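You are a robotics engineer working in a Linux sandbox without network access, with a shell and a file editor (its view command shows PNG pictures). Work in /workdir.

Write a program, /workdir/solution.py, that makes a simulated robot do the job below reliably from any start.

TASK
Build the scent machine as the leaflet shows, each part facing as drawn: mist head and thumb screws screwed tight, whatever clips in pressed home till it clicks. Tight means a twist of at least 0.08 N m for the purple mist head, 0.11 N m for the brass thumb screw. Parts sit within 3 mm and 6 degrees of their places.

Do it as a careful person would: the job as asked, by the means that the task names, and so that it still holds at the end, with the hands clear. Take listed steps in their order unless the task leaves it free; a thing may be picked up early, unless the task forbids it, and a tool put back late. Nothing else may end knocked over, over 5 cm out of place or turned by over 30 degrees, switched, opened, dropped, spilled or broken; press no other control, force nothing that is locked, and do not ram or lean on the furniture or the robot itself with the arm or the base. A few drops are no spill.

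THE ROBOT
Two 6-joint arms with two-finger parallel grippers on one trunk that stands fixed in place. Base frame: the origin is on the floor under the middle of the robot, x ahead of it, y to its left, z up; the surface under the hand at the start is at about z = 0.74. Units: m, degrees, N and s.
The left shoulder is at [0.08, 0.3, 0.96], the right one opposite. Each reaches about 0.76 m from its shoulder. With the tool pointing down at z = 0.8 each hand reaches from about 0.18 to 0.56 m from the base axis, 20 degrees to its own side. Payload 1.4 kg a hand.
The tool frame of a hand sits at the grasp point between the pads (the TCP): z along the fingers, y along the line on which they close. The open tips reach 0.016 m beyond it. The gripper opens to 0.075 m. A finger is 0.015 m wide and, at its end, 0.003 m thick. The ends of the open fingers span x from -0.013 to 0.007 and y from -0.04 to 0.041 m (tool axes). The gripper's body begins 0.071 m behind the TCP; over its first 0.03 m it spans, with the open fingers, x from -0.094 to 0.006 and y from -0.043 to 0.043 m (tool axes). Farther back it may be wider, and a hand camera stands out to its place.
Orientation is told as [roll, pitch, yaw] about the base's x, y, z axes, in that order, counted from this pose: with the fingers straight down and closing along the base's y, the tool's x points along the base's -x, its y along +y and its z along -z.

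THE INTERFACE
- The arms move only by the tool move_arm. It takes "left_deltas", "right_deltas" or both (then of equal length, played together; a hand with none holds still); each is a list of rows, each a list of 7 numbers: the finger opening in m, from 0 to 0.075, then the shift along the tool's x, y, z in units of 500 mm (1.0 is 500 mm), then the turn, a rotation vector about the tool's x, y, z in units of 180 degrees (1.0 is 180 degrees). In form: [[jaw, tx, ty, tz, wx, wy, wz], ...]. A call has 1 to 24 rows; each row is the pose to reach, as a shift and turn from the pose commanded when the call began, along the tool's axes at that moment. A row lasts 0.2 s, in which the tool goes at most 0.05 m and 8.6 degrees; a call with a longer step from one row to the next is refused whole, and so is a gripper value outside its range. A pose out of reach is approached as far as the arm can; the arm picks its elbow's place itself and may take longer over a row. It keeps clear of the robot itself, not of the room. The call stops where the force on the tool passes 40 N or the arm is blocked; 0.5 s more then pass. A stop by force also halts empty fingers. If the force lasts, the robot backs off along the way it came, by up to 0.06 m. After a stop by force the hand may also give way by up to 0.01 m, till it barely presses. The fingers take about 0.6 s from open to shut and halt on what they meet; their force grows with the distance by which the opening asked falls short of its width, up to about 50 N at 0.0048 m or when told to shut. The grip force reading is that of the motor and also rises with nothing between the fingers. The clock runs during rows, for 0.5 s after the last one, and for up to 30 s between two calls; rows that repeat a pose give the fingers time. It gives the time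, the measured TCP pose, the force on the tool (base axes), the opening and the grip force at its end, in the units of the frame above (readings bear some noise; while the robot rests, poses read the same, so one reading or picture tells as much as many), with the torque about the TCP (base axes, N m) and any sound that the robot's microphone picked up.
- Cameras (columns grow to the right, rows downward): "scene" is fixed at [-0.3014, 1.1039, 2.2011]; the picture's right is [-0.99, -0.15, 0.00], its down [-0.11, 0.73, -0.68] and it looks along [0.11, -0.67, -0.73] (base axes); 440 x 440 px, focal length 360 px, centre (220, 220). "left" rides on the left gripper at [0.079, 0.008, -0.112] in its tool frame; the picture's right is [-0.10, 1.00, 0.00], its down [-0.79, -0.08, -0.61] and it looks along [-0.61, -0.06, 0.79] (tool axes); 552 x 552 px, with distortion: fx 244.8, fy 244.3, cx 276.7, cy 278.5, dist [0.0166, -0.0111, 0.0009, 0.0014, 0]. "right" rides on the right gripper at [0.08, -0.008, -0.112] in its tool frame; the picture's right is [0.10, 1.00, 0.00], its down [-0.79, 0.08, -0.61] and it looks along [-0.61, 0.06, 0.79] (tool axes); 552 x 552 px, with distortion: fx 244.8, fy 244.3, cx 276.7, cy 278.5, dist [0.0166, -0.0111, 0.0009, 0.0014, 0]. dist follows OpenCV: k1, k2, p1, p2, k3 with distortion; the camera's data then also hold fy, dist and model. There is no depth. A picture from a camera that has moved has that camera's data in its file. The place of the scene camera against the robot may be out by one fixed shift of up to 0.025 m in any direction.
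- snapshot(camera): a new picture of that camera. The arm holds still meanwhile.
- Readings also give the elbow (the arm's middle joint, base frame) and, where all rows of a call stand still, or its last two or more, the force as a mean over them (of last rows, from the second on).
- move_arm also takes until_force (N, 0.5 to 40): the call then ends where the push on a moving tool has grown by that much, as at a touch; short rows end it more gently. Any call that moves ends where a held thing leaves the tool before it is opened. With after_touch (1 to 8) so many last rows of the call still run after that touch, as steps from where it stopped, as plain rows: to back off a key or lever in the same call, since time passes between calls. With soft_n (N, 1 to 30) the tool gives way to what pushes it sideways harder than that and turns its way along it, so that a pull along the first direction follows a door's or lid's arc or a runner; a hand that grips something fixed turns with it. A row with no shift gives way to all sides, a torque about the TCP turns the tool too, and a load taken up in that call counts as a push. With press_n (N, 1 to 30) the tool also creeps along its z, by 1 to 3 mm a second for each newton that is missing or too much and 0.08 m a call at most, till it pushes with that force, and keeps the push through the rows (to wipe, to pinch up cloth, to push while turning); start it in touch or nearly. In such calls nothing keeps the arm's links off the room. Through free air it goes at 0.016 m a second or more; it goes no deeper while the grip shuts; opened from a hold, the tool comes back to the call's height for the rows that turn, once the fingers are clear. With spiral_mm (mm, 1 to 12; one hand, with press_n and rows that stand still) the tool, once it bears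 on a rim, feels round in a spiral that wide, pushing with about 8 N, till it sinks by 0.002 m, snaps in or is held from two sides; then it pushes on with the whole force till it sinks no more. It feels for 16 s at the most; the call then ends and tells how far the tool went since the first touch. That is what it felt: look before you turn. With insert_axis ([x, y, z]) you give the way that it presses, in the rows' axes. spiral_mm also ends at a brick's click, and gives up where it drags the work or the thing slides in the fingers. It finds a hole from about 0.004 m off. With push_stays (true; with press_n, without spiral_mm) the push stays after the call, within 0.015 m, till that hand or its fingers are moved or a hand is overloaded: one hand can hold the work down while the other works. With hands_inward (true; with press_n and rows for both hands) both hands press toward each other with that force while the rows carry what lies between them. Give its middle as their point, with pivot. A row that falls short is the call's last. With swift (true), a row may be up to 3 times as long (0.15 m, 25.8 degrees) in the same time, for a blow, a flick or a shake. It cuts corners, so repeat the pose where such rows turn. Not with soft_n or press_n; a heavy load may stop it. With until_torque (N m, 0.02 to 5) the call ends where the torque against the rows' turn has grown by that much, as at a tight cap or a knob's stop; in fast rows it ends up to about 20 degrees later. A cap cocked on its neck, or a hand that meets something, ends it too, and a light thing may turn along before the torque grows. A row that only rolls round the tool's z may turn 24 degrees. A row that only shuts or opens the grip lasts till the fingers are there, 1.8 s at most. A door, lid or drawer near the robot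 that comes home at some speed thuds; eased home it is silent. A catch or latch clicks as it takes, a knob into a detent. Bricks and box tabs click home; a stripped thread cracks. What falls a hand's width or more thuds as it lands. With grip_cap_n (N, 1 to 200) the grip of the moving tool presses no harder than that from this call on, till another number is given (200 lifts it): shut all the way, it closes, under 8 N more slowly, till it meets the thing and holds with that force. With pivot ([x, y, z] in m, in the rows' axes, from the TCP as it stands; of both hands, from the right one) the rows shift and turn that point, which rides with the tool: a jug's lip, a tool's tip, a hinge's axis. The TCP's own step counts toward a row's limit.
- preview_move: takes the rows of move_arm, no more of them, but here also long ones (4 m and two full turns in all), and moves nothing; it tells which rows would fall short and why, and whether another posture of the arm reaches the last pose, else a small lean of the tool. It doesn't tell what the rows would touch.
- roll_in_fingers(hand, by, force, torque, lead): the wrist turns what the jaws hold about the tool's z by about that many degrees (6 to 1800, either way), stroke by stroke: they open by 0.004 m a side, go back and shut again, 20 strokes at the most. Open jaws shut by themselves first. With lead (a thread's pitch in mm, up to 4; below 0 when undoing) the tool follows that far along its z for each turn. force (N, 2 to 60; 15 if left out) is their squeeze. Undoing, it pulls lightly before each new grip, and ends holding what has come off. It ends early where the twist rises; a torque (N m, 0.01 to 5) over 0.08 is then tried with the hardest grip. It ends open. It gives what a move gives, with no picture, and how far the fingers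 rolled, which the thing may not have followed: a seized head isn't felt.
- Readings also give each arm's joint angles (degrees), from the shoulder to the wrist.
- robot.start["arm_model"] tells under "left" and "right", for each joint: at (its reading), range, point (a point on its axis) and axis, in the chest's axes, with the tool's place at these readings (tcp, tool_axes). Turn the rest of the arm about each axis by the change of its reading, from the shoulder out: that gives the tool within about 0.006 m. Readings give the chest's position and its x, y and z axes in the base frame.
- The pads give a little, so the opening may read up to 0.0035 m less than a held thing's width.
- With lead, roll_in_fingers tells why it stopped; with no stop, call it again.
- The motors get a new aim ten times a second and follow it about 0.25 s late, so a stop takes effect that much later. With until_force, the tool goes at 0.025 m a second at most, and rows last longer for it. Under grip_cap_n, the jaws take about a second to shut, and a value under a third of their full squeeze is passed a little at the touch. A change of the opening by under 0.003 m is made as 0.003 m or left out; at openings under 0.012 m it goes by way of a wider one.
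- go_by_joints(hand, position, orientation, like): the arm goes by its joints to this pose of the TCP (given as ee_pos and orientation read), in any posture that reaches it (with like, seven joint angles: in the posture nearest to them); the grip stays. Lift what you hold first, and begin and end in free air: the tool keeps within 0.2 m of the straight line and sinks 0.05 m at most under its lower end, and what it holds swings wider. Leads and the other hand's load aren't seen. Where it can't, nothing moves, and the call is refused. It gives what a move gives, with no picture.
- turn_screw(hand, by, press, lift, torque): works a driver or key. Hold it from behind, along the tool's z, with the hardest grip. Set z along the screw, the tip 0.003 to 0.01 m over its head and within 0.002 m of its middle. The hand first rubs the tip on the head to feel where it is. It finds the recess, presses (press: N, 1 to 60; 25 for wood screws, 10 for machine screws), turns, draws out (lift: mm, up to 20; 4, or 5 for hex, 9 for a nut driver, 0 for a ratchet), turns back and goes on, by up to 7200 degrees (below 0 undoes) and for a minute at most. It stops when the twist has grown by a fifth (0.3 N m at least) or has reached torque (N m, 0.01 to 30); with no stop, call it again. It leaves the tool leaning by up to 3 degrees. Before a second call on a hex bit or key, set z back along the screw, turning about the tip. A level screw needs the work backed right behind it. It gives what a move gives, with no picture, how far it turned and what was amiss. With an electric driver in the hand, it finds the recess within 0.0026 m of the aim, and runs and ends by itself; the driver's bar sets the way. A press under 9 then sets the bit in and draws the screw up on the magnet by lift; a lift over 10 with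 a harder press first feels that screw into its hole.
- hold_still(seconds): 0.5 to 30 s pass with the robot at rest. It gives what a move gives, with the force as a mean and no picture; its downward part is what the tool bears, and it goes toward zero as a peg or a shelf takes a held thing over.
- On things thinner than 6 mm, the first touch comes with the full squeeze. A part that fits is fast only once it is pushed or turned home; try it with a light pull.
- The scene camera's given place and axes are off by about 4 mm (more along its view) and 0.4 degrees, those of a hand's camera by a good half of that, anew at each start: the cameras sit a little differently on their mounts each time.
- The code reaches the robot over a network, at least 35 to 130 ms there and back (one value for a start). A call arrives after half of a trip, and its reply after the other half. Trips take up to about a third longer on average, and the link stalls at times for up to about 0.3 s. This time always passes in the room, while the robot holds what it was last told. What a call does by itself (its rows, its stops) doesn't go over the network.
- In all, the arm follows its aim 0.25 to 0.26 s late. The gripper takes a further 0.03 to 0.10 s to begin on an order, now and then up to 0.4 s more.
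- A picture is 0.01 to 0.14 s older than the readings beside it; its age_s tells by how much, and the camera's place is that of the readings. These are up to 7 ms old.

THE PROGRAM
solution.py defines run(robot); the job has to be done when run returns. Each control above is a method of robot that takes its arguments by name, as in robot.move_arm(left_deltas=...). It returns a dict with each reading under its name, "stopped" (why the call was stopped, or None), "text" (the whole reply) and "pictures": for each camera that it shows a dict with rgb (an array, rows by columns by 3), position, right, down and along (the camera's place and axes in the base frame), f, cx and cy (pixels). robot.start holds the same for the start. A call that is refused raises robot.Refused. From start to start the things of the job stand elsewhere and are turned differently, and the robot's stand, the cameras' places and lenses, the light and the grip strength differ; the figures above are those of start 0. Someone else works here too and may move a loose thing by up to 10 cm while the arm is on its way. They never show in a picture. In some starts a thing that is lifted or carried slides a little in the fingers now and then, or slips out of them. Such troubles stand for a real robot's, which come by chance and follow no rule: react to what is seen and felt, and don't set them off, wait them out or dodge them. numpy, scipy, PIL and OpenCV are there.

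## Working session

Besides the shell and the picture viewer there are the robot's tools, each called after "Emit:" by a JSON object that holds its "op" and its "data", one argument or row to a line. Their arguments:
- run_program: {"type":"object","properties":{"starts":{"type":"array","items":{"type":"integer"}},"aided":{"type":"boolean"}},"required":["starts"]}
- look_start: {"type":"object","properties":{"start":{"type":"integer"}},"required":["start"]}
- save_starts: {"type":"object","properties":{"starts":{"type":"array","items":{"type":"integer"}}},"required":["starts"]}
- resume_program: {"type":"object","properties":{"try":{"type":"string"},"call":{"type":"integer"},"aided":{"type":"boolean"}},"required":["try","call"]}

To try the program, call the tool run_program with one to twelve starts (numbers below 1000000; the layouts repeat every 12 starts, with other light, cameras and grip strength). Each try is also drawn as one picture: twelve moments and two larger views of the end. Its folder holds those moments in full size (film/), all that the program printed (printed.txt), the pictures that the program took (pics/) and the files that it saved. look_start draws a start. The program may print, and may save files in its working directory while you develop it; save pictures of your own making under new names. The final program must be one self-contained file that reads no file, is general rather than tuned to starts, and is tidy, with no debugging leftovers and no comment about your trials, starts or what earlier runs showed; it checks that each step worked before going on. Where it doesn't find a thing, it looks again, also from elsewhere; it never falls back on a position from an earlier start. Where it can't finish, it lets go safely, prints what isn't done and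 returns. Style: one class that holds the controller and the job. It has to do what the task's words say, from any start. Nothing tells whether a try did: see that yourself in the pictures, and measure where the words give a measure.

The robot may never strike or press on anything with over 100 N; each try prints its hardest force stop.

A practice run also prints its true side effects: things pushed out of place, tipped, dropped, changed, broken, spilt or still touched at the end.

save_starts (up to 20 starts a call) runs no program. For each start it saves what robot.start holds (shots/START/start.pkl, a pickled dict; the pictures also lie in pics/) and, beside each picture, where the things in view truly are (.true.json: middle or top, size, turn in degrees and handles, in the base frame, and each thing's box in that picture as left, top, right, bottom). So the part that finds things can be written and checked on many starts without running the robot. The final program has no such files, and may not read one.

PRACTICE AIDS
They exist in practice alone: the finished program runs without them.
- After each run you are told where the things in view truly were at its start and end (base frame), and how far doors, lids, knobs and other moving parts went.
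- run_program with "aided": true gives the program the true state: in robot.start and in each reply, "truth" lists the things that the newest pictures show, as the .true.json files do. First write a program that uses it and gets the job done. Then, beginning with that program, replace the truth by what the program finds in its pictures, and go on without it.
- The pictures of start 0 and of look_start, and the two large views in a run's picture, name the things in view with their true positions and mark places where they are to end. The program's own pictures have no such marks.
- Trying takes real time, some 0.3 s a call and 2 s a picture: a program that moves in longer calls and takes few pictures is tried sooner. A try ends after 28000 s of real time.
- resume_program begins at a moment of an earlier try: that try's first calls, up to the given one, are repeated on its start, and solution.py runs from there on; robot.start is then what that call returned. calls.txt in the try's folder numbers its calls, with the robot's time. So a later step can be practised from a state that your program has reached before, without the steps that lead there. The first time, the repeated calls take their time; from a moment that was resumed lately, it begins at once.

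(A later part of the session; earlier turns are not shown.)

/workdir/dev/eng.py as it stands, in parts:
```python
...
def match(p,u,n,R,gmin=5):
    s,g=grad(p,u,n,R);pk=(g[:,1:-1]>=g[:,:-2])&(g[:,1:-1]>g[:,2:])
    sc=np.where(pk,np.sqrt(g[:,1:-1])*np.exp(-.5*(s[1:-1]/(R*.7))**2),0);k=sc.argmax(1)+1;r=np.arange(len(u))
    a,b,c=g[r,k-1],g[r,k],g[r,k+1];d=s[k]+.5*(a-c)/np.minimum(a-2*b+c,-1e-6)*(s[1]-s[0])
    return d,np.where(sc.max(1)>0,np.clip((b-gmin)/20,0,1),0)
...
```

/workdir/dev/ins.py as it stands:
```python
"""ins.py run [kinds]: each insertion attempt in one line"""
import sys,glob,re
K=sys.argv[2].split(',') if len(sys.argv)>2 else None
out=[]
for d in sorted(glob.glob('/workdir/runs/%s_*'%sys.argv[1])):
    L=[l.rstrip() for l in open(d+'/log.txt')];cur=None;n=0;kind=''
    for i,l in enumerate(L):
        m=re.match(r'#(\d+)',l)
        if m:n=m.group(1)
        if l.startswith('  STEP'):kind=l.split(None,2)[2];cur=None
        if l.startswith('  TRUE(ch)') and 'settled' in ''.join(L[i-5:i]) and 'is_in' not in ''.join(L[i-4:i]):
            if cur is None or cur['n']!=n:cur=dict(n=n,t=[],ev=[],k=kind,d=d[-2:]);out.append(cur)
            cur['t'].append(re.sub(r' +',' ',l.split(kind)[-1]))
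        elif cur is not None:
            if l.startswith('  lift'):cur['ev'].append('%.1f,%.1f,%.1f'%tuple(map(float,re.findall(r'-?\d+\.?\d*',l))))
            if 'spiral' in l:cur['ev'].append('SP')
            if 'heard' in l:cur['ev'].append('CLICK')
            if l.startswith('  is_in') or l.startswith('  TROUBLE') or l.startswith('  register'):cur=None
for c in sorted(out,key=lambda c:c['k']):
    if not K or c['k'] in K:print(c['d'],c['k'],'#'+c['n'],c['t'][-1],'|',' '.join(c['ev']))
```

```bash
cd /workdir; cat dev/lg.py; python3 dev/lg.py 041_start52 608 642 'move_arm|snap' | cut -c1-200; cat src/c_vision.py
```

```text
"""lg.py run lo hi [regex to skip] : log lines of calls lo..hi, plain moves left out; tiles the crops of that span"""
import sys,glob,re,cv2,numpy as np
d=sorted(glob.glob('/workdir/runs/%s*'%sys.argv[1]))[-1];lo,hi=int(sys.argv[2]),int(sys.argv[3]);n=0
skip=sys.argv[4] if len(sys.argv)>4 else '^$'
for l in open(d+'/log.txt'):
    l=l.rstrip();m=re.match(r'#(\d+)|  snap #(\d+)',l)
    if m:n=int(m.group(1) or m.group(2))
    if not lo<=n<=hi or l.startswith('  snap') or re.search(skip,l):continue
    if re.match(r"#\d+ t\d+ (move_arm . \{'\w+': \d+\}|go_to.*|go_by_joints . \{\}) F\[[^]]*\] w[-\d.]+ g[-\d]+ *$",l):continue
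    l=re.sub(r"'?(left|right)_deltas'?: ",'n',l).replace("'",'').replace('move_arm ','').replace('stopped in row','row').replace('it sank and bears again, or is held from two sides','SANK')
    l=re.sub(r'(\d\.\d)\d+(?=[ \]])',r'\1',l) if '[' in l and not l.startswith('#') and not re.match(r'  (held|before|is_in|register|examine)',l) else l
    print(('' if l.startswith('#') else '%d'%n)+re.sub(r' +',' ',l)[:200])
F=[f for f in sorted(glob.glob(d+'/c/*.png')) if lo<=int(f.split('/')[-1][:4])<=hi][:18]
if F:
    ims=[cv2.imread(f) for f in F];c=min(len(ims),6)
    while len(ims)%c:ims.append(ims[0]*0)
    cv2.imwrite('/workdir/pics/m.png',np.vstack([np.hstack(ims[i:i+c]) for i in range(0,len(ims),c)]))
609 register 3 0.49 1501.67 [ 0.44 0.23 3.21 -0.36 -0.22 0.26]
609 register 6 0.66 1532.70 [ 1.13 0.07 2.95 -0.43 0.12 -0. ]
611 register 3 0.80 1282.16 [ 0.69 0.86 2.73 -0.56 0.22 0.14]
611 is_in strap 1.45 0.95 [-0.2 -0.48 1.03 -0.98 0.04 -0.16]
611 TRUE(ch) strap [-75.0 0.3 36. ] yaw -180 tilt 0.0
611 DONE 5 strap
611 CHECKPOINT s6 call 611 clock 1126 real 1093 cpu 129
611 STEP 6 filter
614 anchor right 0.7 1234.6 [ 0.4 -0.1 -0.4 0.3 -0.0 -0.1 ]
616 anchor right 0.7 1369.5 [ 0.4 0.6 -0.3 0.2 -0.0 0.1]
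616 examine filter [(1.19, 0.93, ([ 0.24, -0.05, -0.12, -0.42, -0.78, -0.38])), (0.61, 0.37, ([ 3.54, 0.35, 10.21, -134.63, -28.78, -14.88]))]
616 plan filter 4.4 right right 8 [ 3.3 0. 23.5] tilts 23.1 10.0 [inf, inf, 4.5, 15.2]
618 anchor right 0.8 596.9 [ 2.1 1.7 -0.9 0.4 0.2 0.2]
618 before filter 1.15 0.83 [-0.35 -0.51 -0.41 0.64 1.06 0.72]
623 settled [-0.1 -0.0 -0.1 0.0 -0.3 -0.1]
626 held filter 0.98 0.74 [-0.61 0.11 -0.27 -1.15 -1.37 -0.42]
629 register 5 0.83 1009.22 [-1.51 2.97 0.91 0.44 0.1 -0.21]
632 held filter 0.97 0.74 [-1.08 0.29 0.51 -0.41 -0.89 -0.18] slid 1.08 [-0.65 0.48 6.46 -0.65 -0.61 -0.07]
634 register 1 0.84 1013.16 [ 0.49 -0.51 -0.07 -0.03 0.03 -0.13]
634 held filter 1.07 0.83 [ 0.27 -0.03 -0.8 -0.03 -0.33 -0.12]
637 settled [ 0.1 0.3 -0.8 0.2 0.1 -0.0]
638 register 1 0.86 1000.01 [ 0.74 -0.72 0.72 -0.03 -0.12 -0.15]
638 held filter 1.07 0.90 [-0.4 -0.1 -0.03 -1.11 -0.43 -0.39]
640 settled [-0.2 -0.1 -1.2 -0.0 0.0 -0.1 ]
640 TRUE(ch) filter [ -3.7 -44.9 42. ] yaw 179 tilt 1.0
641 lift [2.6 3.2 8.2]
642 lift [2.9 3.3 7.8]
# ---------------------------------------------------------------- seeing

EDGE_NOISE = 0.6  # pixels, for one of many neighbouring edge samples


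def project(view, points):
    """Pixels and depths of points in a view."""
    local = (points - view.T[:3, 3]) @ view.T[:3, :3]
    depth = np.maximum(local[..., 2], 1.0)
    return local[..., :2] / depth[..., None] * view.focal + view.centre, depth


def pixel_index(image, pixels):
    rows, columns = image.shape
    return (np.clip(pixels[..., 1] + 0.5, 0, rows - 1).astype("i4") * columns
            + np.clip(pixels[..., 0] + 0.5, 0, columns - 1).astype("i4"))


def pick_pixels(image, pixels):
    """The values of an image at the nearest pixels, taken from its border beyond it."""
    return image.take(pixel_index(image, pixels))


def in_sight(view, points, things):
    """Which points are inside the picture and hidden neither by the gripper nor by these things."""
    clear = pick_pixels(view.free, project(view, points)[0]) > 0
    eye = view.T[:3, 3]
    for thing in (*things, *view.screens):
        i = np.flatnonzero(clear)
        rays, middle = points[i] - eye, thing.T[:3, 3] - eye
        distance = norm(rays, axis=1)
        rays /= distance[:, None]
        near = middle @ middle - (rays @ middle) ** 2 < thing.shape.radius ** 2
        if near.any():
            run = cast(thing.shape, apply(inv(thing.T), eye[None])[0], rays[near] @ thing.T[:3, :3])[0]
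            clear[i[near]] = run > distance[near] - 3
    return clear


def visible_edges(view, shape, T, others):
    """The edge samples of a solid that a view shows, and which way is outward at its outline."""
    eye = apply(inv(T), view.T[None, :3, 3])[0]
    rays = shape.points - eye
    facing = np.einsum("ijk,ik->ij", shape.normals, rays) < 0
    i = np.flatnonzero((facing[:, 0] != facing[:, 1]) | facing[:, 0] & shape.sharp)
    i = i[in_sight(view, apply(T, shape.points[i]), others)]
    i = i[cast(shape, eye, unit(rays[i]))[0] > norm(rays[i], axis=1) - 1]
    return i, facing[i, 0] != facing[i, 1]


def match_edges(view, pixels, normals, reach):
    """How far along its normal each sample finds an edge in the picture, and how clear that is."""
    steps = np.arange(-reach - 1, reach + 1.1, 0.5)
    across = normals[:, None, ::-1] * [0.8, -0.8]
    lines = pixels[:, None] + steps[:, None] * normals[:, None]
    profile = sum(cv2.remap(view.image, (lines + k * across).astype("f4"), None, cv2.INTER_CUBIC) / 192
                  for k in (-1, 0, 1))
    change = norm(profile[:, 2:] - profile[:, :-2], axis=2)
    peaks = (change[:, 1:-1] >= change[:, :-2]) & (change[:, 1:-1] > change[:, 2:])
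    merit = peaks * np.sqrt(change[:, 1:-1]) * np.exp(-(steps[2:-2] / reach) ** 2)
    best = merit.argmax(1)
    a, b, c = (change[np.arange(len(best)), best + k] for k in range(3))
    offset = steps[best + 2] + 0.25 * (a - c) / np.minimum(a - 2 * b + c, -1e-6)
    return offset, (merit.max(1) > 0) * np.clip((b - 4) / 12, 0, 1)


def edge_terms(view, shape, T, samples, pivot, reach, shift=0.0):
    """For edge samples: how a nudge about the pivot moves them in the picture, and where they should be."""
    i, outline = samples
    points, R = apply(T, shape.points[i]), T[:3, :3]
    pixels, depth = project(view, points)
    rays = points - view.T[:3, 3]
    sideways = unit(np.cross(rays, shape.tangents[i] @ R.T))
    sideways *= np.where((sideways * (shape.normals[i].sum(1) @ R.T)).sum(1) < 0, -1, 1)[:, None]
    flat = (sideways @ view.T[:3, :3])[:, :2]
    rate = sideways * (view.focal[0] / depth / (norm(flat, axis=1) + 1e-6))[:, None]
    offset, clarity = match_edges(view, pixels + shift, unit(flat), reach)
    size = shape.lengths[i] * view.focal[0] / depth * norm(np.cross(unit(rays), shape.tangents[i] @ R.T), axis=1)
    rates = np.c_[rate, np.radians(np.cross(points - pivot, rate)), outline, unit(flat)]
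    return rates, offset, clarity, np.minimum(size / 2, 1)


def fit_edges(pairs, T, cov, reaches=(3, 2, 2, 1.5, 1.5), prior=None, slack=0.01):
    """Moves the pose T till the edges fixed to it match the pictures.

    pairs holds (view, solid, its pose in T, things that may hide it). The pose is drawn toward
    prior (T if none) with the covariance cov. One more unknown takes up the blur that makes
    outlines seem wider or narrower, and each pair may slide in its picture by about slack pixels.
    Gives the pose, its covariance, the share of the edges that were found, and their number.
    """
    prior, slides = T if prior is None else prior, np.zeros((len(pairs), 2))
    stiffness = np.diag(np.r_[np.zeros(6), 1 / 0.2 ** 2, np.full(slides.size, 1 / slack ** 2)])
    stiffness[:6, :6] = inv(cov)
    result = SimpleNamespace(T=T, cov=cov, support=0.0, count=0.0, information=np.zeros((6, 6)))
    for k, reach in enumerate(reaches):
        if k % 3 == 0:
            seen = [visible_edges(view, shape, T @ place, others) for view, shape, place, others in pairs]
        terms = []
        for n, (view, shape, place, _) in enumerate(pairs):
            if len(seen[n][0]):
                rates, *rest = edge_terms(view, shape, T @ place, seen[n], T[:3, 3], reach, slides[n])
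                terms.append([np.c_[rates[:, :7], np.kron(np.eye(len(pairs))[n], rates[:, 7:])], *rest])
        if not terms:
            return result
        J, offset, clarity, size = map(np.concatenate, zip(*terms))
        pull, step = stiffness @ np.r_[step_between(T, prior), 0, -slides.ravel()], np.zeros(len(stiffness))
        for scale in (reach / 2, reach / 3, reach / 4):
            weight = clarity * size / (1 + ((offset - J @ step) / scale) ** 2) / EDGE_NOISE ** 2
            H = J.T @ (J * weight[:, None]) + stiffness
            step = np.linalg.solve(H, J.T @ (weight * offset) + pull)
        T, slides = nudged(T, step[:6]), slides + step[7:].reshape(-1, 2)
    found = np.sqrt(clarity) * (np.abs(offset - J @ step) < 0.8)
    result.T, result.cov, result.count = T, inv(H)[:6, :6], size.sum()
    result.support = (found * size).sum() / (size.sum() + 5)
    result.information = inv(result.cov) - stiffness[:6, :6]
    return result
```

```bash
cd /workdir; cat src/n_see.py src/p_survey.py
```

```text
    # ------------------------------------------------------------ looking

    def others(self, *left_out):
        """All things whose place is known, but for these."""
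        return [t for t in (*self.large.values(), *self.parts) if t.T is not None and all(t is not u for u in left_out)]

    def snap(self, hand):
        picture = self.robot.snapshot(camera=hand)["pictures"][hand]
        gain = table_gain(picture["rgb"])
        if gain is not None:
            self.gain[hand] = gain
        view = make_view(picture, self.gain[hand], self.tool(hand) @ self.mount[hand])
        view.hand, view.q, view.jaw = hand, self.joints(hand), self.opening(hand)
        for holder, part in self.held.items():
            if part:
                part.T = self.tool(holder) @ part.grip
                if holder != hand:
                    view.screens = [SimpleNamespace(shape=solid(finger_pieces(part.width), 20), T=self.tool(holder))]
        return view

    def mask_fingers(self, view):
        view.free &= 1 - outline_mask(view, finger_pieces(view.jaw), view.T @ inv(self.mount[view.hand]), 2)

    def fit_mount(self, hand, views):
        """Finds how the camera truly sits on the hand, from the outline of the open fingers."""
        for view in views:
            view.T = self.mount[hand]
        pairs = [(view, solid(finger_pieces(view.jaw, 4)), np.eye(4), []) for view in views]
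        for _, shape, _, _ in pairs:
            shape.sharp[:] = False
        fits = [fit_edges(pairs, at(*start), spread(2, 0.25), (6, 4, 3, 2, 1.5, 1.5), np.eye(4))
                for start in ((0, 0, 0), (2, 2, 0), (2, -2, 0), (-2, 2, 0), (-2, -2, 0))]
        best = max(fits, key=lambda fit: fit.support)
        self.mount[hand] = inv(best.T) @ self.mount[hand]
        self.note("mount", hand, best.support, step_between(np.eye(4), best.T))  #DBG

    def place_cameras(self, views):
        for view in views:
            view.T = true_pose(view.hand, self.errors[view.hand], view.q) @ self.mount[view.hand]

    def sight(self, thing, view, T, doubt):
        """Fits a large thing, believed within about doubt mm of T, in a single view."""
        starts, reaches = [T], (3, 2, 2, 1.5)
        if doubt > 3:
            cov = spread([0.7, 0.7, 0.35], [0.06, 0.06, 0.14]) * doubt ** 2
            tried, scores = climb(partial(likeness, [view], thing.shape), np.array([T] * 4), cov, self.rng, 6)
            starts = tried[np.argsort(-scores)[:2]] if doubt > 10 else [T, tried[scores.argmax()]]
            reaches = (9, 7, 5, 4, 3, 2, 1.5)
        pairs = [(view, thing.shape, np.eye(4), self.others(thing))]
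        fit = max((fit_edges(pairs, start, spread(doubt, doubt / 5), reaches, T) for start in starts),
                  key=lambda f: f.support)
        cov = 2 * inv(fit.information + 1e-4 * np.eye(6)) + carried(spread(0.7, 0.12), view.T, T[:3, 3])
        return SimpleNamespace(thing=thing, hand=view.hand, q=view.q, T=fit.T, seen=inv(view.T) @ fit.T, cov=cov,
                               support=fit.support, count=fit.count)

    def showing(self, thing, T, views):
        """The views that show much of a thing at T, the best first."""
        points = apply(T, thing.shape.points[::7])
        share = [in_sight(v, points, self.others(thing)).mean() for v in views]
        merit = [s / norm(v.T[:3, 3] - T[:3, 3]) for s, v in zip(share, views)]
        return [views[k] for k in np.argsort(merit)[::-1] if share[k] > 0.3]

    def find_large(self, thing, views, doubt):
        """Searches the table for the chassis, the cover, the leaflet or a tray; tells whether it was found."""
        x, y, yaw = (a.ravel() for a in np.mgrid[320:760:25, -540:541:25, -180:180 if thing.kind == "chassis" else 0:15])
        T = at(x + 350 * (thing.kind == "leaflet"), y, TRAY_FLOOR * (thing.kind == "cover")) @ about("z", yaw)
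        rest = [without(view, self.others(thing)) for view in views]
        scores, starts = likeness(rest[::2], thing.shape, T), []
        if thing.kind == "fittings tray" and self.cover.T is not None:
            scores[apart(T, self.cover.T)[0] < 200] = -1
        for _ in range(3):
            starts.append(T[scores.argmax()])
            scores[apart(T, starts[-1])[0] < 120] = -1
        score = partial(likeness, rest, thing.shape)
        starts, scores = climb(score, np.array(starts), spread([14, 14, 0], [0, 0, 7]), self.rng, 6)
        if thing.kind == "leaflet":
            thing.T = starts[scores.argmax()] if scores.max() > 0.25 else None
            return thing.T is not None
        turns = about("z", np.arange(0, 360, 90 if "tray" in thing.kind else 180))
        best, thing.T = 0.0, None

        def try_out(poses, doubt):
            nonlocal best
            shown = self.showing(thing, poses[0], views)[:4]
            for T in poses:
                fits = [self.sight(thing, view, T, doubt) for view in shown]
                merits = [fit.count * max(fit.support - 0.45, 0) for fit in fits]
                self.note("large", thing.kind, T[:2, 3], np.array([f.support for f in fits]), sum(merits))  #DBG
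                if sum(merits) > best:
                    best, thing.T = sum(merits), levelled(fits[np.argmax(merits)].T, T[2, 3])

        for start in starts[scores > 0.7 * scores.max()]:
            try_out(start @ turns, doubt)
        if thing.kind == "parts tray" and self.cover.T is not None:
            try_out([levelled(self.cover.T @ COVER_TO_TRAY, 0)], doubt)
        if thing.T is not None:
            try_out(thing.T @ turns, doubt / 2)
        return thing.T is not None

    def calibrate_arms(self, views):
        """Finds the large things, and from them how far the arms' readings are off."""
        def take(marks, doubt):
            found = [self.sight(t, view, t.T, doubt) for t in marks for view in self.showing(t, t.T, views)]
            self.note("sight", np.array([s.support for s in found]))  #DBG
            return [s for s in found if s.support > max(0.5, 0.72 * max(s.support for s in found))]

        sightings = []
        for thing in self.large.values():
            doubt = 7 if sightings else 20
            if self.find_large(thing, views, doubt) and thing.kind in LANDMARKS:
                sightings += take([thing], doubt)
                if sightings:
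                    self.errors = calibrate(self.errors, sightings, self.mount)
                    self.place_cameras(views)
        self.marks = [thing for thing in self.others() if thing.kind in LANDMARKS]
        sightings = take(self.marks, 2)
        if sightings:
            self.errors = calibrate(self.errors, sightings, self.mount)
            self.place_cameras(views)
        for view in views:
            self.anchor(view)

    def ground(self, *left_out):
        """What loose parts may rest on."""
        relief = relief_of(t for t in self.others(*left_out) if t.kind != "leaflet")
        return SimpleNamespace(relief=relief, wide=widened(relief, 2), narrow=widened(relief, -3))

    def find_table(self, views):
        """Outlines the table top."""
        points = np.stack(np.broadcast_arrays(*np.mgrid[200:900:10, -780:781:10], 0), -1)
        votes, weights = 0.0, 0.4
        for view in views:
            pixels = project(view, points)[0]
            weight = pick_pixels(view.free, pixels)
            votes += weight * colour_table()[pick_pixels(view.codes, pixels), COLOUR_INDEX["table"]]
            weights += weight
        top = cv2.morphologyEx((votes / weights > 0.5).astype("u1"), cv2.MORPH_OPEN, np.ones((3, 3)))
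        corners = np.concatenate([points[top > 0]] + [apply(t.T, t.shape.corners) for t in self.marks])
        self.table = np.zeros(MAP_SIZE, "u1")
        cv2.fillConvexPoly(self.table, cv2.convexHull((corners[:, :2] - MAP_CORNER)[:, ::-1].astype("i4")), 1)

    def seeing(self, point, views, part, count=5):
        """The nearest views that have a point in sight."""
        others = self.others(part)
        around = point + np.array([(0, 0, 4), (12, 0, 4), (-12, 0, 4), (0, 12, 4), (0, -12, 4)])
        views = sorted(views, key=lambda view: norm(view.T[:3, 3] - point))
        return list(islice((view for view in views if in_sight(view, around, others).mean() > 0.5), count))

    def judge(self, part, views, T, cov, prior=None):
        """Fits a part's edges, starting at T, and rates the result by edges and colours together."""
        others = [t for t in self.others(part) if apart(t.T, T)[0] < t.shape.radius + 150]
        pairs = [(view, part.shape, np.eye(4), others) for view in views]
        fit = fit_edges(pairs, T, cov, prior=prior, slack=0.2 if views[0].T is views[-1].T else 0.8)
        fit.likeness = likeness(views, part.shape, fit.T[None], others)[0]
        fit.merit = fit.support + min(0.6 * fit.likeness, 0.6 * fit.support + 0.1)
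        return fit

    def refit(self, part, views, T, cov):
        """The best of several fits of a part that is believed at T with this covariance."""
        def surprise(poses):
            off = step_between(T, poses)
            return 0.006 * (off @ inv(cov) * off).sum(-1)

        coloured = climb(lambda poses: likeness(views, part.shape, poses) - surprise(poses),
                         np.array([T] * 3), cov, self.rng, 6)[0]
        drawn = nudged(T, self.rng.multivariate_normal(np.zeros(6), cov, 6))
        fits = [self.judge(part, views, start, cov, T) for start in (T, *coloured, *drawn)]
        return max(fits, key=lambda fit: fit.merit - surprise(fit.T))

    def fit_about(self, part, views, point, ground):
        """The resting pose in which a part best explains what the views show around a point of its colour."""
        def score(T):
            return likeness(views, part.shape, T) - 0.03 * unrest(ground, part.kind, T)

        def best_of(turns, count, cov, rounds):
            turns = np.repeat(turns, 1 + 300 // len(turns), 0)
            within = self.rng.normal(size=(len(turns), 3)) * (1 + 0.3 * np.abs(part.shape.corners).max(0))
            T = at(*point) @ turns @ at(*(within - colour_middle(part.shape)).T)
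            for _ in range(2):
                T = at(*np.outer(-ray / ray[2], np.clip(gap_over(ground.narrow, apply(T, hull)), -25, 25))) @ T
            return climb(score, T[np.argsort(-score(T))[:count]], cov, self.rng, rounds, 20)

        def tried(T, cov):
            fit = self.judge(part, views, T, cov)
            fit.merit -= 0.03 * unrest(ground, part.kind, fit.T)
            fit.rank = fit.merit - oddness(part.kind, fit.T)
            return fit

        ray = unit(np.sum([unit(view.T[:3, 3] - point) for view in views], 0) + [0, 0, 0.3])
        hull, yaws, far = hull_points(part.kind), about("z", np.arange(0, 360, 10)), 1 + part.shape.radius / 8
        square = [best_of(yaws @ turn, 4, spread([far, far, 1], [0, 0, 10]), 5) for turn in RESTING[part.kind]]
        top = max(scores.max() for _, scores in square)
        if top < 0.06:
            return None
        turns = nudged(np.eye(4), np.c_[np.zeros((900, 3)), Rotation.random(900, self.rng).as_rotvec(True)])
        T, scores = best_of(turns, 8, spread([4, 4, 3], 14), 4)
        T = np.r_[T, [poses[scores.argmax()] for poses, scores in square]]
        T, scores = climb(score, T, spread(2, 8), self.rng, 5, 24)
        flat, free = spread([3, 3, 1.5], [1, 1, 8]), spread([3, 3, 2], 8)
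        fits = [tried(T[k], free) for k in np.argsort(-scores)[:4]]
        fits += [tried(poses[k], flat) for n, (poses, scores) in enumerate(square)
                 for k in np.argsort(-scores)[:2] if scores[k] > 0.6 * top or n == 0]
        if part.kind == "nozzle":
            fits.append(tried(at(*point[:2], height(ground.narrow, point) + 9.5), flat))
        best = max(fits, key=lambda fit: fit.rank)
        if best.merit > 0.4:
            starts = nudged(best.T, np.outer([0, 0, 0, 90, 180, 270], [0, 0, 0, 0, 0, 1]))
            starts = np.r_[starts[3:], at(z=[-4, -8, -12]) @ best.T,
                           climb(score, starts, spread([far, far, 2], [3, 3, 8]), self.rng, 6, 30)[0]]
            fits += [tried(T, spread([3, 3, 2], 5)) for T in starts]
        return max(fits, key=lambda fit: fit.rank)

    def search(self, parts, views, ruled_out):
        """Searches the views for parts whose place is not known, the most striking colours first."""
        grid = np.stack(np.mgrid[260:820:4, -700:700:4], -1)
        ground = self.ground()
        heights = height(ground.narrow, grid)[..., None] + np.array([7.0, 18, 31, 43])
        points = np.stack(np.broadcast_arrays(grid[..., :1], grid[..., 1:], heights), -1).astype("f4")
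        inside = height(widened(self.table, 6), grid)[..., None]
        boards = [t for t in self.others() if t.kind == "leaflet"]
        views = [without(view, boards) for view in views]
        bulky, spots = [t for t in self.others() if t.kind in HEAVY], []
        for view in views:
            pixels, depth = project(view, points)
            spots.append((pixel_index(view.free, pixels), (1e5 / np.maximum(depth, 200) ** 2).astype("f2"),
                          np.float32(0.3) + np.float32(0.7) * without(view, bulky).free))
        for kind in sorted({part.kind for part in parts}, key=list(SHAPES).index):
            wanted, colour = [part for part in parts if part.kind == kind], main_colour(SHAPES[kind])
            rest = [without(view, self.others(), CONFUSED.get(colour, [colour])) for view in views]
            votes, weights = 0.0, 1.0
            for view, (k, weight, open_ground) in zip(rest, spots):
                weight = weight * view.free.take(k)
                votes, weights = votes + weight * (signs_of(kind, view) * open_ground).take(k), weights + weight
            blur = 0.3 if kind == "nozzle" else min(SHAPES[kind].radius / 20, 1.5)
            votes = cv2.GaussianBlur((votes / weights).astype("f4"), (0, 0), blur) * inside
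            found, ground = [], self.ground()
            for _ in range(len(wanted) + 11):
                k = np.unravel_index(votes.argmax(), votes.shape)
                if votes[k] < 0.04 or sum(fit.merit > SURE for fit in found) >= len(wanted):
                    break
                point, shown = points[k].astype(float), self.seeing(points[k], rest, wanted[0])
                self.note("vote", votes[k])  #DBG
                votes[norm(grid - point[:2], axis=-1) < 18] = 0
                fit = self.fit_about(wanted[0], shown, point, ground) if shown else None
                self.note("spot", kind, point, len(shown), fit and (fit.T[:3, 3], round(fit.support, 2), round(fit.likeness, 2)))  #DBG
                known = [other.T for other in found] + [T for what, T in ruled_out if what == kind]
                if fit and fit.merit > POSSIBLE and all(apart(fit.T, T)[0] > 10 for T in known):
                    fit.T = right_way_up(kind, shown, fit.T)
                    found.append(fit)
                    near = (norm(grid - fit.T[:2, 3], axis=-1) < 70) & (fit.merit > LIKELY)
                    near[near] = (depth_in(SHAPES[kind], apply(inv(fit.T), points[near])) > -8).any(-1)
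                    votes[near] = 0
                    if len(wanted) > 1 and fit.merit > LIKELY:
                        rest = [without(view, [SimpleNamespace(shape=SHAPES[kind], T=fit.T)]) for view in rest]
            for part, fit in zip(wanted, sorted(found, key=lambda fit: -fit.rank)):
                part.T, part.merit = fit.T, fit.merit
                part.fit = fit  #DBG

    def anchor(self, view):
        """Corrects a view's pose by the things that stand still; gives the correction."""
        tool = view.T @ inv(self.mount[view.hand])
        pairs = [(view, t.shape, inv(tool) @ t.T, self.others(t)) for t in self.marks]
        fit = fit_edges(pairs, tool, spread(1.2, 0.25), (4, 3, 2, 1.5))
        correction = tool @ inv(fit.T) if fit.support > 0.45 and fit.count > 80 else np.eye(4)
        view.T = correction @ view.T
        self.note("anchor", view.hand, fit.support, fit.count, step_between(tool, correction @ tool))  #DBG
        return correction

    def note(self, *words):  #DBG
        pass  #DBG
    def picture(self, *words):  #DBG
        pass  #DBG
    def save(self, *words):  #DBG
        pass  #DBG
    def true(self, *words):  #DBG
        pass  #DBG


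    # ------------------------------------------------------------ finding things

    def overview(self, lift):
        """Pictures of the whole table from well above it."""
        views = []
        for hand in SIDE:
            for x, y, z, yaw, pitch in OVERVIEW:
                self.travel(hand, hand_pose(hand, x, y, z + lift, yaw, pitch), JAW_OPEN)
                views.append(self.snap(hand))
        return views

    def sweep(self, spots, earlier=()):
        """Close views of many spots on the table, from other sides than the earlier ones."""
        views = []
        for side in sorted(SIDE, key=self.parked.get):
            for x, y in sorted((s for s in spots if (s[1] > 0) == (side == "left")), key=lambda s: (abs(s[1]), s[0])):
                point = np.array([x, y, 0.0])
                point[2] = 10 + height(self.room()[1], point)
                if height(self.table, point) and point[2] < 130:
                    near = [view for view in (*earlier, *views) if norm(view.point - point) < 200]
                    for view in self.look_at(point, near, 175):
                        view.point = point
                        views.append(view)
        return views

    def take_stock(self):
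        """Finds the large things, calibrates the arms on them and finds the parts."""
        for hand in SIDE:
            self.parked[hand] = self.go_to(hand, parking_pose(hand))
        views = self.overview(0)
        for hand in SIDE:
            self.fit_mount(hand, [view for view in views if view.hand == hand][::2])
        for lift in (25, -15, None):
            self.place_cameras(views)
            for view in views:
                self.mask_fingers(view)
            self.calibrate_arms(views)
            if len(self.marks) == len(LANDMARKS) and self.cover.T is not None or lift is None:
                break
            views += self.overview(lift)
        if self.chassis.T is None or self.cover.T is None:
            raise Trouble("the chassis or the cover is not to be seen")
        self.find_table(views)
        close = self.sweep(WHOLE_TABLE)
        self.marks = [thing for thing in self.marks if thing is not self.chassis]
        self.views = views + close  #DBG
        self.save("stock")  #DBG
        self.hunt(self.parts, views, close, SURE)
        if any(part.T is None for part in self.parts):
            close += self.sweep(np.add(WHOLE_TABLE, (-30, 65)), close)
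            self.hunt(self.parts, views, close, SURE)

    def hunt(self, parts, views, close, sure):
        """Searches for those parts that are missing, and adds close views of each find that is not that sure."""
        ruled_out = []
        for _ in range(3):
            missing = [part for part in parts if part.T is None]
            if missing:
                self.search(missing, [*views, *close], ruled_out)
            doubtful = [(part, part.T) for part in missing if part.T is not None and part.merit < sure]
            for part, T in doubtful:
                close += self.examine(part)
                ruled_out += [(part.kind, T)] * (part.T is None)
            if not doubtful:
                return

    def examine(self, part):
        """Takes close views of a part from several sides and gives them; forgets its pose if it is not there."""
        views, point = [], apply(part.T, colour_middle(part.shape)[None])[0]
        for _ in range(4 if part.kind == "bridge" else 2):
            for view in self.look_at(point, views, 150, part):
                view.point = point
                views.append(view)
        if not views:
            return views
        colour, ground = main_colour(part.shape), self.ground(part)
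        rest = [without(view, self.others(part), CONFUSED.get(colour, [colour])) for view in views]
        fits = [self.refit(part, views, part.T, spread([3, 3, 1.5], 4)), self.fit_about(part, rest, point, ground)]
        self.note("examine", part.kind, [(round(f.merit, 2), round(f.support, 2), step_between(part.T, f.T)) for f in fits if f])  #DBG
        fit = fits[1] if fits[1] and fits[1].rank > fits[0].merit - oddness(part.kind, fits[0].T) - 0.04 else fits[0]
        fit.T = right_way_up(part.kind, [without(view, self.others(part)) for view in views] if colour == "brown" else views, fit.T)
        for view in views: self.picture(view, part, fit.T, "examine")  #DBG
        part.T, part.merit = fit.T if fit.merit > LIKELY else None, fit.merit
        return views

    def locate(self, part):
        """Makes sure where a loose part is, searching ever farther afield if it is not where it was."""
        rounds, views = [WHOLE_TABLE, np.add(WHOLE_TABLE, (-30, 65))], []
        if part.T is not None:
            ring = apply(about("z", np.arange(0, 360, 60)), np.array([[100.0, 0, 0]]))[:, 0]
            rounds = [[], (part.T[:3, 3] + ring)[:, :2]] + rounds
            views += self.examine(part)
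        for spots in rounds:
            if part.T is None:
                views += self.sweep(spots, views)
                self.hunt([part], [], views, np.inf)
        if part.T is None:
            raise Trouble("the %s is not to be found" % part.kind)

    def move_machine(self, T):
        """Notes where the chassis is, with all that is in it."""
        for thing in (self.chassis, self.cover, *self.parts):
            if thing.place is not None:
                thing.T = None if T is None else T @ thing.place

    def base(self):
        """What shows best where the machine is."""
        return self.chassis if self.cover.place is None else self.cover

    def locate_large(self, thing):
        """Makes sure where the chassis or the cover is, and searches the table for it if it has been moved."""
        last, views = thing.T, []
        for _ in range(2):
            views += self.look_at(last[:3, 3] + [0, 0, 0.7 * thing.shape.corners[:, 2].max()], views, 230, thing)
        seen = max((self.sight(thing, view, last, 7) for view in views), key=lambda s: s.support, default=None)
        self.note("large", thing.kind, seen and (seen.support, step_between(last, seen.T)))  #DBG
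        if seen and seen.support > 0.55:
            thing.T = seen.T
        else:
            views += self.overview(20)
            for view in views:
                self.mask_fingers(view)
            if thing.place is not None:
                self.move_machine(None)
            if not self.find_large(thing, views, 10):
                thing.T = last
        if thing.place is not None:
            self.move_machine(levelled(thing.T @ inv(thing.place), 0))
        self.machine_known |= thing is self.base()

    def register(self, hand, doubt=1.0):
        """A view from where the hand is, by which the machine's place is set as this arm finds it."""
        view, base = self.view_from(hand), self.base()
        for doubt in (doubt, 6, 12):
            seen = self.sight(base, view, base.T, doubt)
            self.note("register", doubt, seen.support, seen.count, step_between(base.T, seen.T))  #DBG
            if seen.support > 0.55:
                break
        else:
            self.picture(view, base, seen.T, "lost")  #DBG
            self.machine_known = False
            raise Trouble("the machine is not where it was")
        level = levelled(seen.T, base.T[2, 3])
        self.drift[hand], view.T = (level @ inv(seen.T) @ T for T in (self.drift[hand], view.T))
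        self.move_machine(level @ inv(base.place))
        return view
```

```bash
cd /workdir; for a in "041_start50 745 784" "041_start51 1190 1234" "041_start51 1425 1458" "041_start51 1280 1345"; do echo "== $a"; python3 dev/lg.py $a 'move_arm|snap|register|anchor|settled|CHECK|STEP|DONE|examine|lift|^#' | cut -c1-170; done
```

```text
== 041_start50 745 784
746 is_in filter 1.02 0.81 [ 0.52 0.23 -0.46 -0.09 -0.69 -0.22]
746 TRUE(ch) filter [ -8.0 -46.4 24. ] yaw 179 tilt 0.0
750 plan fan 1.7 right right 12 [ 3.8 0. 19.0] tilts 20.1 20.0 [inf, inf, 1.7, 12.2]
752 before fan 1.07 0.80 [ 1.66 2.94 -1.06 0.65 0.33 -0.73]
763 held fan 1.22 0.94 [ 1.03 0.1 1.73 0.14 2.09 -0.26] slid 1.30 [ 0.74 0.14 2.73 0.04 -0.4 -0.3 ]
765 held fan 1.08 0.80 [-0.17 0.25 0.31 0.35 -0.33 -0.49]
770 held fan 0.92 0.77 [-0.14 0.28 0.02 0.18 -0.67 -0.84] slid 0.93 [-0.16 0.36 -0.07 0.25 -0.03 -1.14]
777 held fan 0.97 0.80 [-0.29 0.27 0.57 -0.01 -0.49 -0.46] slid 0.98 [-0.44 0.32 0.97 -0.05 -1.23 -0.54]
782 TRUE(ch) fan [ -3.9 -21.7 43. ] yaw -1 tilt 1.0
== 041_start51 1190 1234
1196 held fan 1.37 0.94 [-1.99 -0.36 2.53 0.31 -0.02 -0.83]
1196 handover 1.2 [400. 0. 150.] [ 0.3 0.9 -0.2] [ 0.0 -0.9 -0.3] 12
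1201 held fan 0.85 0.80 [-1.32 -0.11 1.82 0.26 -0.51 -0.37]
1203 before fan 1.22 0.92 [ -2.21 -11.06 1.74 -1.43 -0.64 0.5 ]
1212 held fan 1.36 0.89 [-1.13 -0.14 -0.69 0.1 -1.24 -0.13]
1214 held fan 1.17 0.87 [-1.08 -0.15 -0.82 -0.08 -1.34 -0.06]
1216 held fan 1.13 0.91 [-1.04 -0.16 -1.05 -0.15 -0.45 -0.03]
1226 held fan 0.96 0.81 [-1.16 -0.14 -1.02 -0.22 -0.43 0.09] slid 0.98 [-0.99 -0.13 -1.6 -0.35 1.12 0.15]
1232 TRUE(ch) fan [-13.3 -20.7 42. ] yaw 12 tilt 89.0
== 041_start51 1425 1458
1427 plan pump 3.4 right right 27 [ 8.2 0. 15.4] tilts 41.4 40.0 [inf, inf, 3.4, 12.9]
1429 before pump 0.83 0.72 [-0.81 -2.12 0.69 0.45 1.08 0.65]
1438 held pump 0.77 0.65 [-2.35 0.26 1.38 -0.19 2.34 0.02] slid 0.81 [-2.64 0.32 2.22 -0.21 3.5 -0.11]
1441 held pump 0.79 0.90 [-2.05 0.32 0.66 -0.49 2.13 -0.01]
1443 held pump 0.74 0.89 [-2. 0.29 0.63 -0.49 2.16 -0.08]
1450 held pump 0.71 0.86 [-2.31 0.32 1.06 -0.56 1.82 -0.09]
1456 TRUE(ch) pump [-12.7 14.2 47. ] yaw 147 tilt 2.0
== 041_start51 1280 1345
1280 is_in fan 0.84 0.72 [ 0.15 0.07 -0.52 -0.14 0.73 -0.45]
1280 TRUE(ch) fan [ -8.4 -22.8 24. ] yaw -156 tilt 90.0
1285 plan bottle 0.7 right right 35.0 [-0.4 0. 14.0] tilts 10.0 10.0 [inf, inf, 0.7, 12.0]
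1287 before bottle 1.02 0.68 [ 1.08 1.89 -0.72 -0.67 0.2 -0.55]
1299 held bottle 1.01 0.67 [ 0.31 -0.14 -1.48 0.1 -1.09 -0.41] slid 1.08 [ -4.29 0.25 -2.3 -1.38 -17.91 -0.68]
1302 TROUBLE the machine is not where it was
1315 large chassis (0.8231683003639446, ([ 2.26, 4.7 , -0.12, -0.23, 0.07, 0.2]))
1319 plan bottle 0.5 right right 35.0 [-1.5 0. 14. ] tilts 0.7 0.0 [inf, inf, 0.6, 12.1]
1322 before bottle 1.01 0.66 [-0.2 -1.59 -1.22 -0.71 -2.46 -1.1 ]
1332 held bottle 1.10 0.66 [-0.41 -0.09 -0.77 -1.03 -1.6 -0.79] slid 1.19 [-3.58 0.63 3.3 -2.43 2.64 -1.37]
1335 held bottle 1.09 0.71 [ 0.02 -0.18 -0.4 -0.22 -0.63 -0.14]
1337 held bottle 1.07 0.70 [-0.09 -0.17 0.15 -0.24 0.68 0.01]
1340 held bottle 1.08 0.72 [-0.27 -0.14 0.62 -0.24 0.89 0.03]
1343 TRUE(ch) bottle [64.4 23.8 48. ] yaw -180 tilt 3.0
```

```bash
cd /workdir
python3 - <<'EOF'
import glob,re
for d in sorted(glob.glob('/workdir/runs/041_*')):
    n=0
    for l in open(d+'/log.txt'):
        m=re.match(r'#(\d+)',l)
        if m:n=m.group(1)
        m=re.match(r'  held (\D+) ([\d.]+) ([\d.]+) \[(.*)\] slid ([\d.]+) \[(.*)\]',l)
        if m and float(m.group(5))>float(m.group(2))+.07 and m.group(1)!='card':
            print(d[-2:],n,m.group(1),m.group(2),m.group(3),m.group(5),'d %.2f'%(float(m.group(5))-float(m.group(2))),[round(float(x)) for x in m.group(6).split()])
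EOF
python3 dev/ins.py 041 cell,cover | cut -c1-170
```

```text
49 163 chassis 0.40 0.19 0.55 d 0.15 [-4, -1, 2, 0, -10, -1]
49 349 cell 0.53 0.33 0.92 d 0.39 [-4, 0, -2, 0, -2, 0]
50 191 chassis 0.43 0.21 0.51 d 0.08 [16, -1, 1, 0, 9, 1]
50 763 fan 1.22 0.94 1.30 d 0.08 [1, 0, 3, 0, 0, 0]
50 813 bottle 1.05 0.59 1.21 d 0.16 [-1, 0, -2, 1, 0, 2]
51 121 chassis 0.57 0.29 1.32 d 0.75 [1, 2, 0, -1, 1, -3]
51 251 cell 0.87 0.63 1.09 d 0.22 [-1, 0, -2, 0, -11, -1]
51 457 cell 0.63 0.38 0.93 d 0.30 [2, 0, -8, 0, -9, 0]
51 1332 bottle 1.10 0.66 1.19 d 0.09 [-4, 1, 3, -2, 3, -1]
51 1561 mist head 0.98 0.88 1.18 d 0.20 [0, 0, -1, 0, -1, -1]
51 1723 cover 0.44 0.43 0.66 d 0.22 [14, 0, -10, 0, 10, -1]
51 1743 cover 0.74 0.69 0.86 d 0.12 [4, 1, -4, 0, 4, 0]
51 1866 cover 0.59 0.55 0.82 d 0.23 [12, 1, -9, 0, 10, 0]
51 2007 cover 0.33 0.29 0.89 d 0.56 [20, 1, -16, 0, 15, 0]
52 124 chassis 1.04 0.61 1.28 d 0.24 [-2, 1, -3, 0, 0, -1]
52 632 filter 0.97 0.74 1.08 d 0.11 [-1, 0, 6, -1, -1, 0]
53 194 mist head 0.90 0.51 1.01 d 0.11 [-4, 0, 2, -1, -1, 0]
53 214 chassis 0.50 0.25 0.79 d 0.29 [7, -3, 2, 0, 5, 3]
53 273 cell 0.49 0.27 1.25 d 0.76 [-1, 0, 7, 0, 24, 1]
53 472 cell 0.53 0.30 1.11 d 0.58 [-4, 0, 1, 0, -3, 1]
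53 936 cell 0.48 0.34 1.22 d 0.74 [4, 0, 0, 0, 0, -1]
48 cell #155  [-74.34 -38.3 41. ] yaw 0 tilt 14.0 | 1.3,-2.6,10.1 1.3,-2.8,9.3 SP 1.6,-2.2,6.1 -0.1,-1.3,4.1
48 cell #210  [-72.34 -38.27 40. ] yaw 0 tilt 150.0 | 0.4,-2.3,10.0 0.0,-1.5,9.7 SP -1.6,0.8,3.0
49 cell #194  [-74.75 -36.88 40. ] yaw 0 tilt 17.0 | 3.4,-2.2,11.0 2.9,-2.6,10.7 SP 4.7,-1.5,9.0 4.8,-2.3,10.5
49 cell #214  [-74.82 -37.87 41. ] yaw 0 tilt 18.0 | 0.0,-0.8,3.5
49 cell #257  [-76.51 38.43 40. ] yaw 0 tilt 102.0 | 1.2,-1.9,11.5 1.3,-1.9,11.6 SP 2.6,-1.1,11.2 0.1,-0.7,11.9
49 cell #272  [-75.58 37.36 40. ] yaw 0 tilt 102.0 | 0.5,-0.7,11.9 0.6,-0.6,11.5 SP 0.4,-0.1,2.5
49 cell #313  [-76.07 -12.72 40. ] yaw 0 tilt 42.0 | 3.0,-2.6,9.8 2.8,-2.7,6.7
49 cell #367  [-75.08 -12.79 40. ] yaw 0 tilt 22.0 | 0.1,-0.6,4.5 CLICK
49 cell #398  [-76.32 12.35 41. ] yaw 0 tilt 83.0 | 0.7,-1.1,3.6 CLICK
50 cell #219  [-74.96 -39.87 39. ] yaw -1 tilt 26.0 | 0.5,-0.9,11.5 1.3,-1.1,11.2 SP 0.4,0.6,2.0
50 cell #270  [-75. 37.68 39. ] yaw 0 tilt 120.0 | 0.3,0.2,4.2
50 cell #318  [-76.07 -12.72 39. ] yaw 1 tilt 5.0 | 0.1,-0.2,4.6 CLICK
50 cell #366  [-78.32 12.49 40. ] yaw 1 tilt 152.0 | 0.9,-0.5,11.4 1.2,-0.8,10.8 SP CLICK -0.3,-2.8,-0.0
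51 cell #165  [-75.34 -38.32 42. ] yaw -2 tilt 50.0 | 0.7,-0.7,10.2 0.5,-0.8,9.4 SP -0.5,-3.4,9.3 -0.2,-0.0,12.3
51 cell #187  [-76.41 -34.34 43. ] yaw -1 tilt 49.0 | 1.6,-3.0,3.0
51 cell #239  [-75.67 37.69 40. ] yaw 0 tilt 9.0 | 2.0,-1.5,4.9 21.5,-9.2,0.7
51 cell #290  [-74.7 38.63 40. ] yaw -1 tilt 2.0 | 1.8,-1.5,12.1 2.0,-1.6,11.5 SP 3.0,-3.3,5.9
51 cell #342  [-72.73 37.56 39. ] yaw 0 tilt 16.0 | 0.6,0.9,3.0 CLICK
51 cell #406  [-75.25 -13.69 37. ] yaw 0 tilt 46.0 | 0.5,0.3,6.0 CLICK
51 cell #444  [-74.81 11.31 39. ] yaw 0 tilt 26.0 | 2.2,-3.0,11.2 2.8,-2.6,10.7 SP 2.2,-2.3,5.3 5.2,-2.0,0.7
51 cell #502  [-75.78 13.32 40. ] yaw -1 tilt 23.0 | 1.6,1.8,11.3 1.6,2.0,10.9 SP 2.0,0.0,4.7 CLICK
52 cell #180  [-75.69 -38.68 41. ] yaw -1 tilt 13.0 | 0.1,-0.6,10.4 0.0,-1.0,10.2 SP CLICK 0.6,0.2,0.4
52 cell #219  [-73.34 38.29 40. ] yaw 0 tilt 72.0 | 1.4,2.6,8.9 1.7,2.6,6.4
52 cell #280  [-75.23 -12.69 38. ] yaw 0 tilt 118.0 | 2.5,3.1,11.3 2.3,3.3,10.5 SP 2.0,-0.2,4.9 CLICK
52 cell #346  [-74.78 13.31 42. ] yaw 0 tilt 70.0 | -0.1,1.2,3.0 CLICK
51 cover #1651  [ 1.98 -1.03 138. ] yaw 0 tilt 1.0 | 2.4,-4.6,15.4 3.5,-3.9,15.1 SP 1.5,-8.3,15.0 0.1,-5.2,17.1
51 cover #1668  [ 3.95 -3.07 140. ] yaw -1 tilt 1.0 | 3.6,-3.7,15.8 3.7,-3.8,15.4 SP 2.1,-8.2,14.3 1.4,-7.2,17.0
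51 cover #1694  [ 0.96 -2.02 137. ] yaw 0 tilt 1.0 | 3.0,-4.2,15.1 3.0,-4.3,15.1 SP 0.9,-10.5,14.0 0.6,-11.2,18.0
51 cover #1708  [ 0.95 -3.02 138. ] yaw 0 tilt 1.0 | 2.0,-5.6,15.7 2.2,-6.0,15.2 SP 2.4,-11.7,14.4 1.2,-12.8,17.5
51 cover #1728  [ 2.95 -3.05 139. ] yaw 0 tilt 1.0 | 3.4,-5.3,15.6 3.8,-5.4,15.0 SP 2.6,-10.9,15.3 1.2,-11.7,18.7
51 cover #1775  [ 2.96 -2.05 137. ] yaw -1 tilt 1.0 | 3.9,-3.2,16.0 3.8,-3.5,15.7 SP 2.1,-7.4,14.6 -0.3,-5.6,17.1
51 cover #1795  [ 2.96 -2.05 140. ] yaw 0 tilt 1.0 | 4.0,-3.5,15.9 4.0,-3.8,15.4 SP 1.6,-8.0,16.3 1.2,-4.5,18.6
51 cover #1820  [ 0.93 -4.02 138. ] yaw 0 tilt 1.0 | 4.1,-4.0,15.7 4.0,-4.2,15.2 SP 2.5,-9.9,15.5 3.3,-8.2,17.8
51 cover #1837  [ 1.96 -2.03 138. ] yaw 0 tilt 1.0 | 3.4,-4.4,15.7 2.9,-5.9,15.8 SP 1.5,-8.8,14.2 1.5,-9.0,17.5
51 cover #1851  [ 0.91 -5.02 139. ] yaw 0 tilt 1.0 | 4.5,-5.0,15.6 4.3,-5.3,15.3 SP 2.9,-11.8,14.9 3.0,-11.6,18.8
51 cover #1912  [ 1.98 -1.03 136. ] yaw 0 tilt 1.0 | 3.3,-3.6,15.8 2.9,-3.4,15.1 SP 0.5,-7.3,15.1 0.5,-6.5,17.2
51 cover #1938  [ 0.95 -3.02 137. ] yaw 0 tilt 1.0 | 3.8,-3.8,15.6 3.6,-4.4,15.1 SP 2.1,-10.0,14.3 3.2,-9.1,16.8
51 cover #1961  [ 1.93 -4.03 137. ] yaw 0 tilt 1.0 | 2.6,-4.3,15.3 2.5,-4.4,15.2 SP 1.6,-10.5,14.7 -0.3,-11.0,17.5
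51 cover #1975  [ 2.96 -2.05 139. ] yaw 0 tilt 1.0 | 3.5,-4.7,15.6 3.2,-5.0,15.3 SP 2.0,-11.1,16.1 1.7,-10.1,18.7
51 cover #1992  [ -0.05 -3. 138. ] yaw 0 tilt 1.0 | 4.1,-4.6,15.7 4.1,-4.7,15.5 SP 4.7,-11.7,14.6 3.2,-13.7,17.6
51 cover #2047  [ 2.96 -2.05 138. ] yaw 0 tilt 1.0 | 3.5,-2.9,15.9 2.9,-3.9,15.8 SP 1.0,-5.1,14.9 0.1,-1.8,17.6
51 cover #2061  [ 2.93 -4.05 137. ] yaw 0 tilt 1.0 | 4.5,-3.4,15.5 4.7,-3.6,15.2 SP 2.3,-8.0,14.7 4.2,-5.4,17.1
51 cover #2076  [ 0.91 -5.02 137. ] yaw 0 tilt 1.0 | 3.0,-4.4,15.5 3.4,-4.0,15.3 SP 2.1,-10.4,15.0 1.7,-8.7,17.4
51 cover #2103  [ 2.98 -1.05 140. ] yaw 0 tilt 1.0 | 3.3,-3.9,16.1 3.7,-4.1,15.7 SP 1.8,-7.7,15.0 1.2,-7.6,18.4
51 cover #2128  [ -0.05 -3. 135. ] yaw 0 tilt 1.0 | 4.5,-3.0,15.2 5.0,-3.3,14.6 SP 4.0,-9.7,3.5
```

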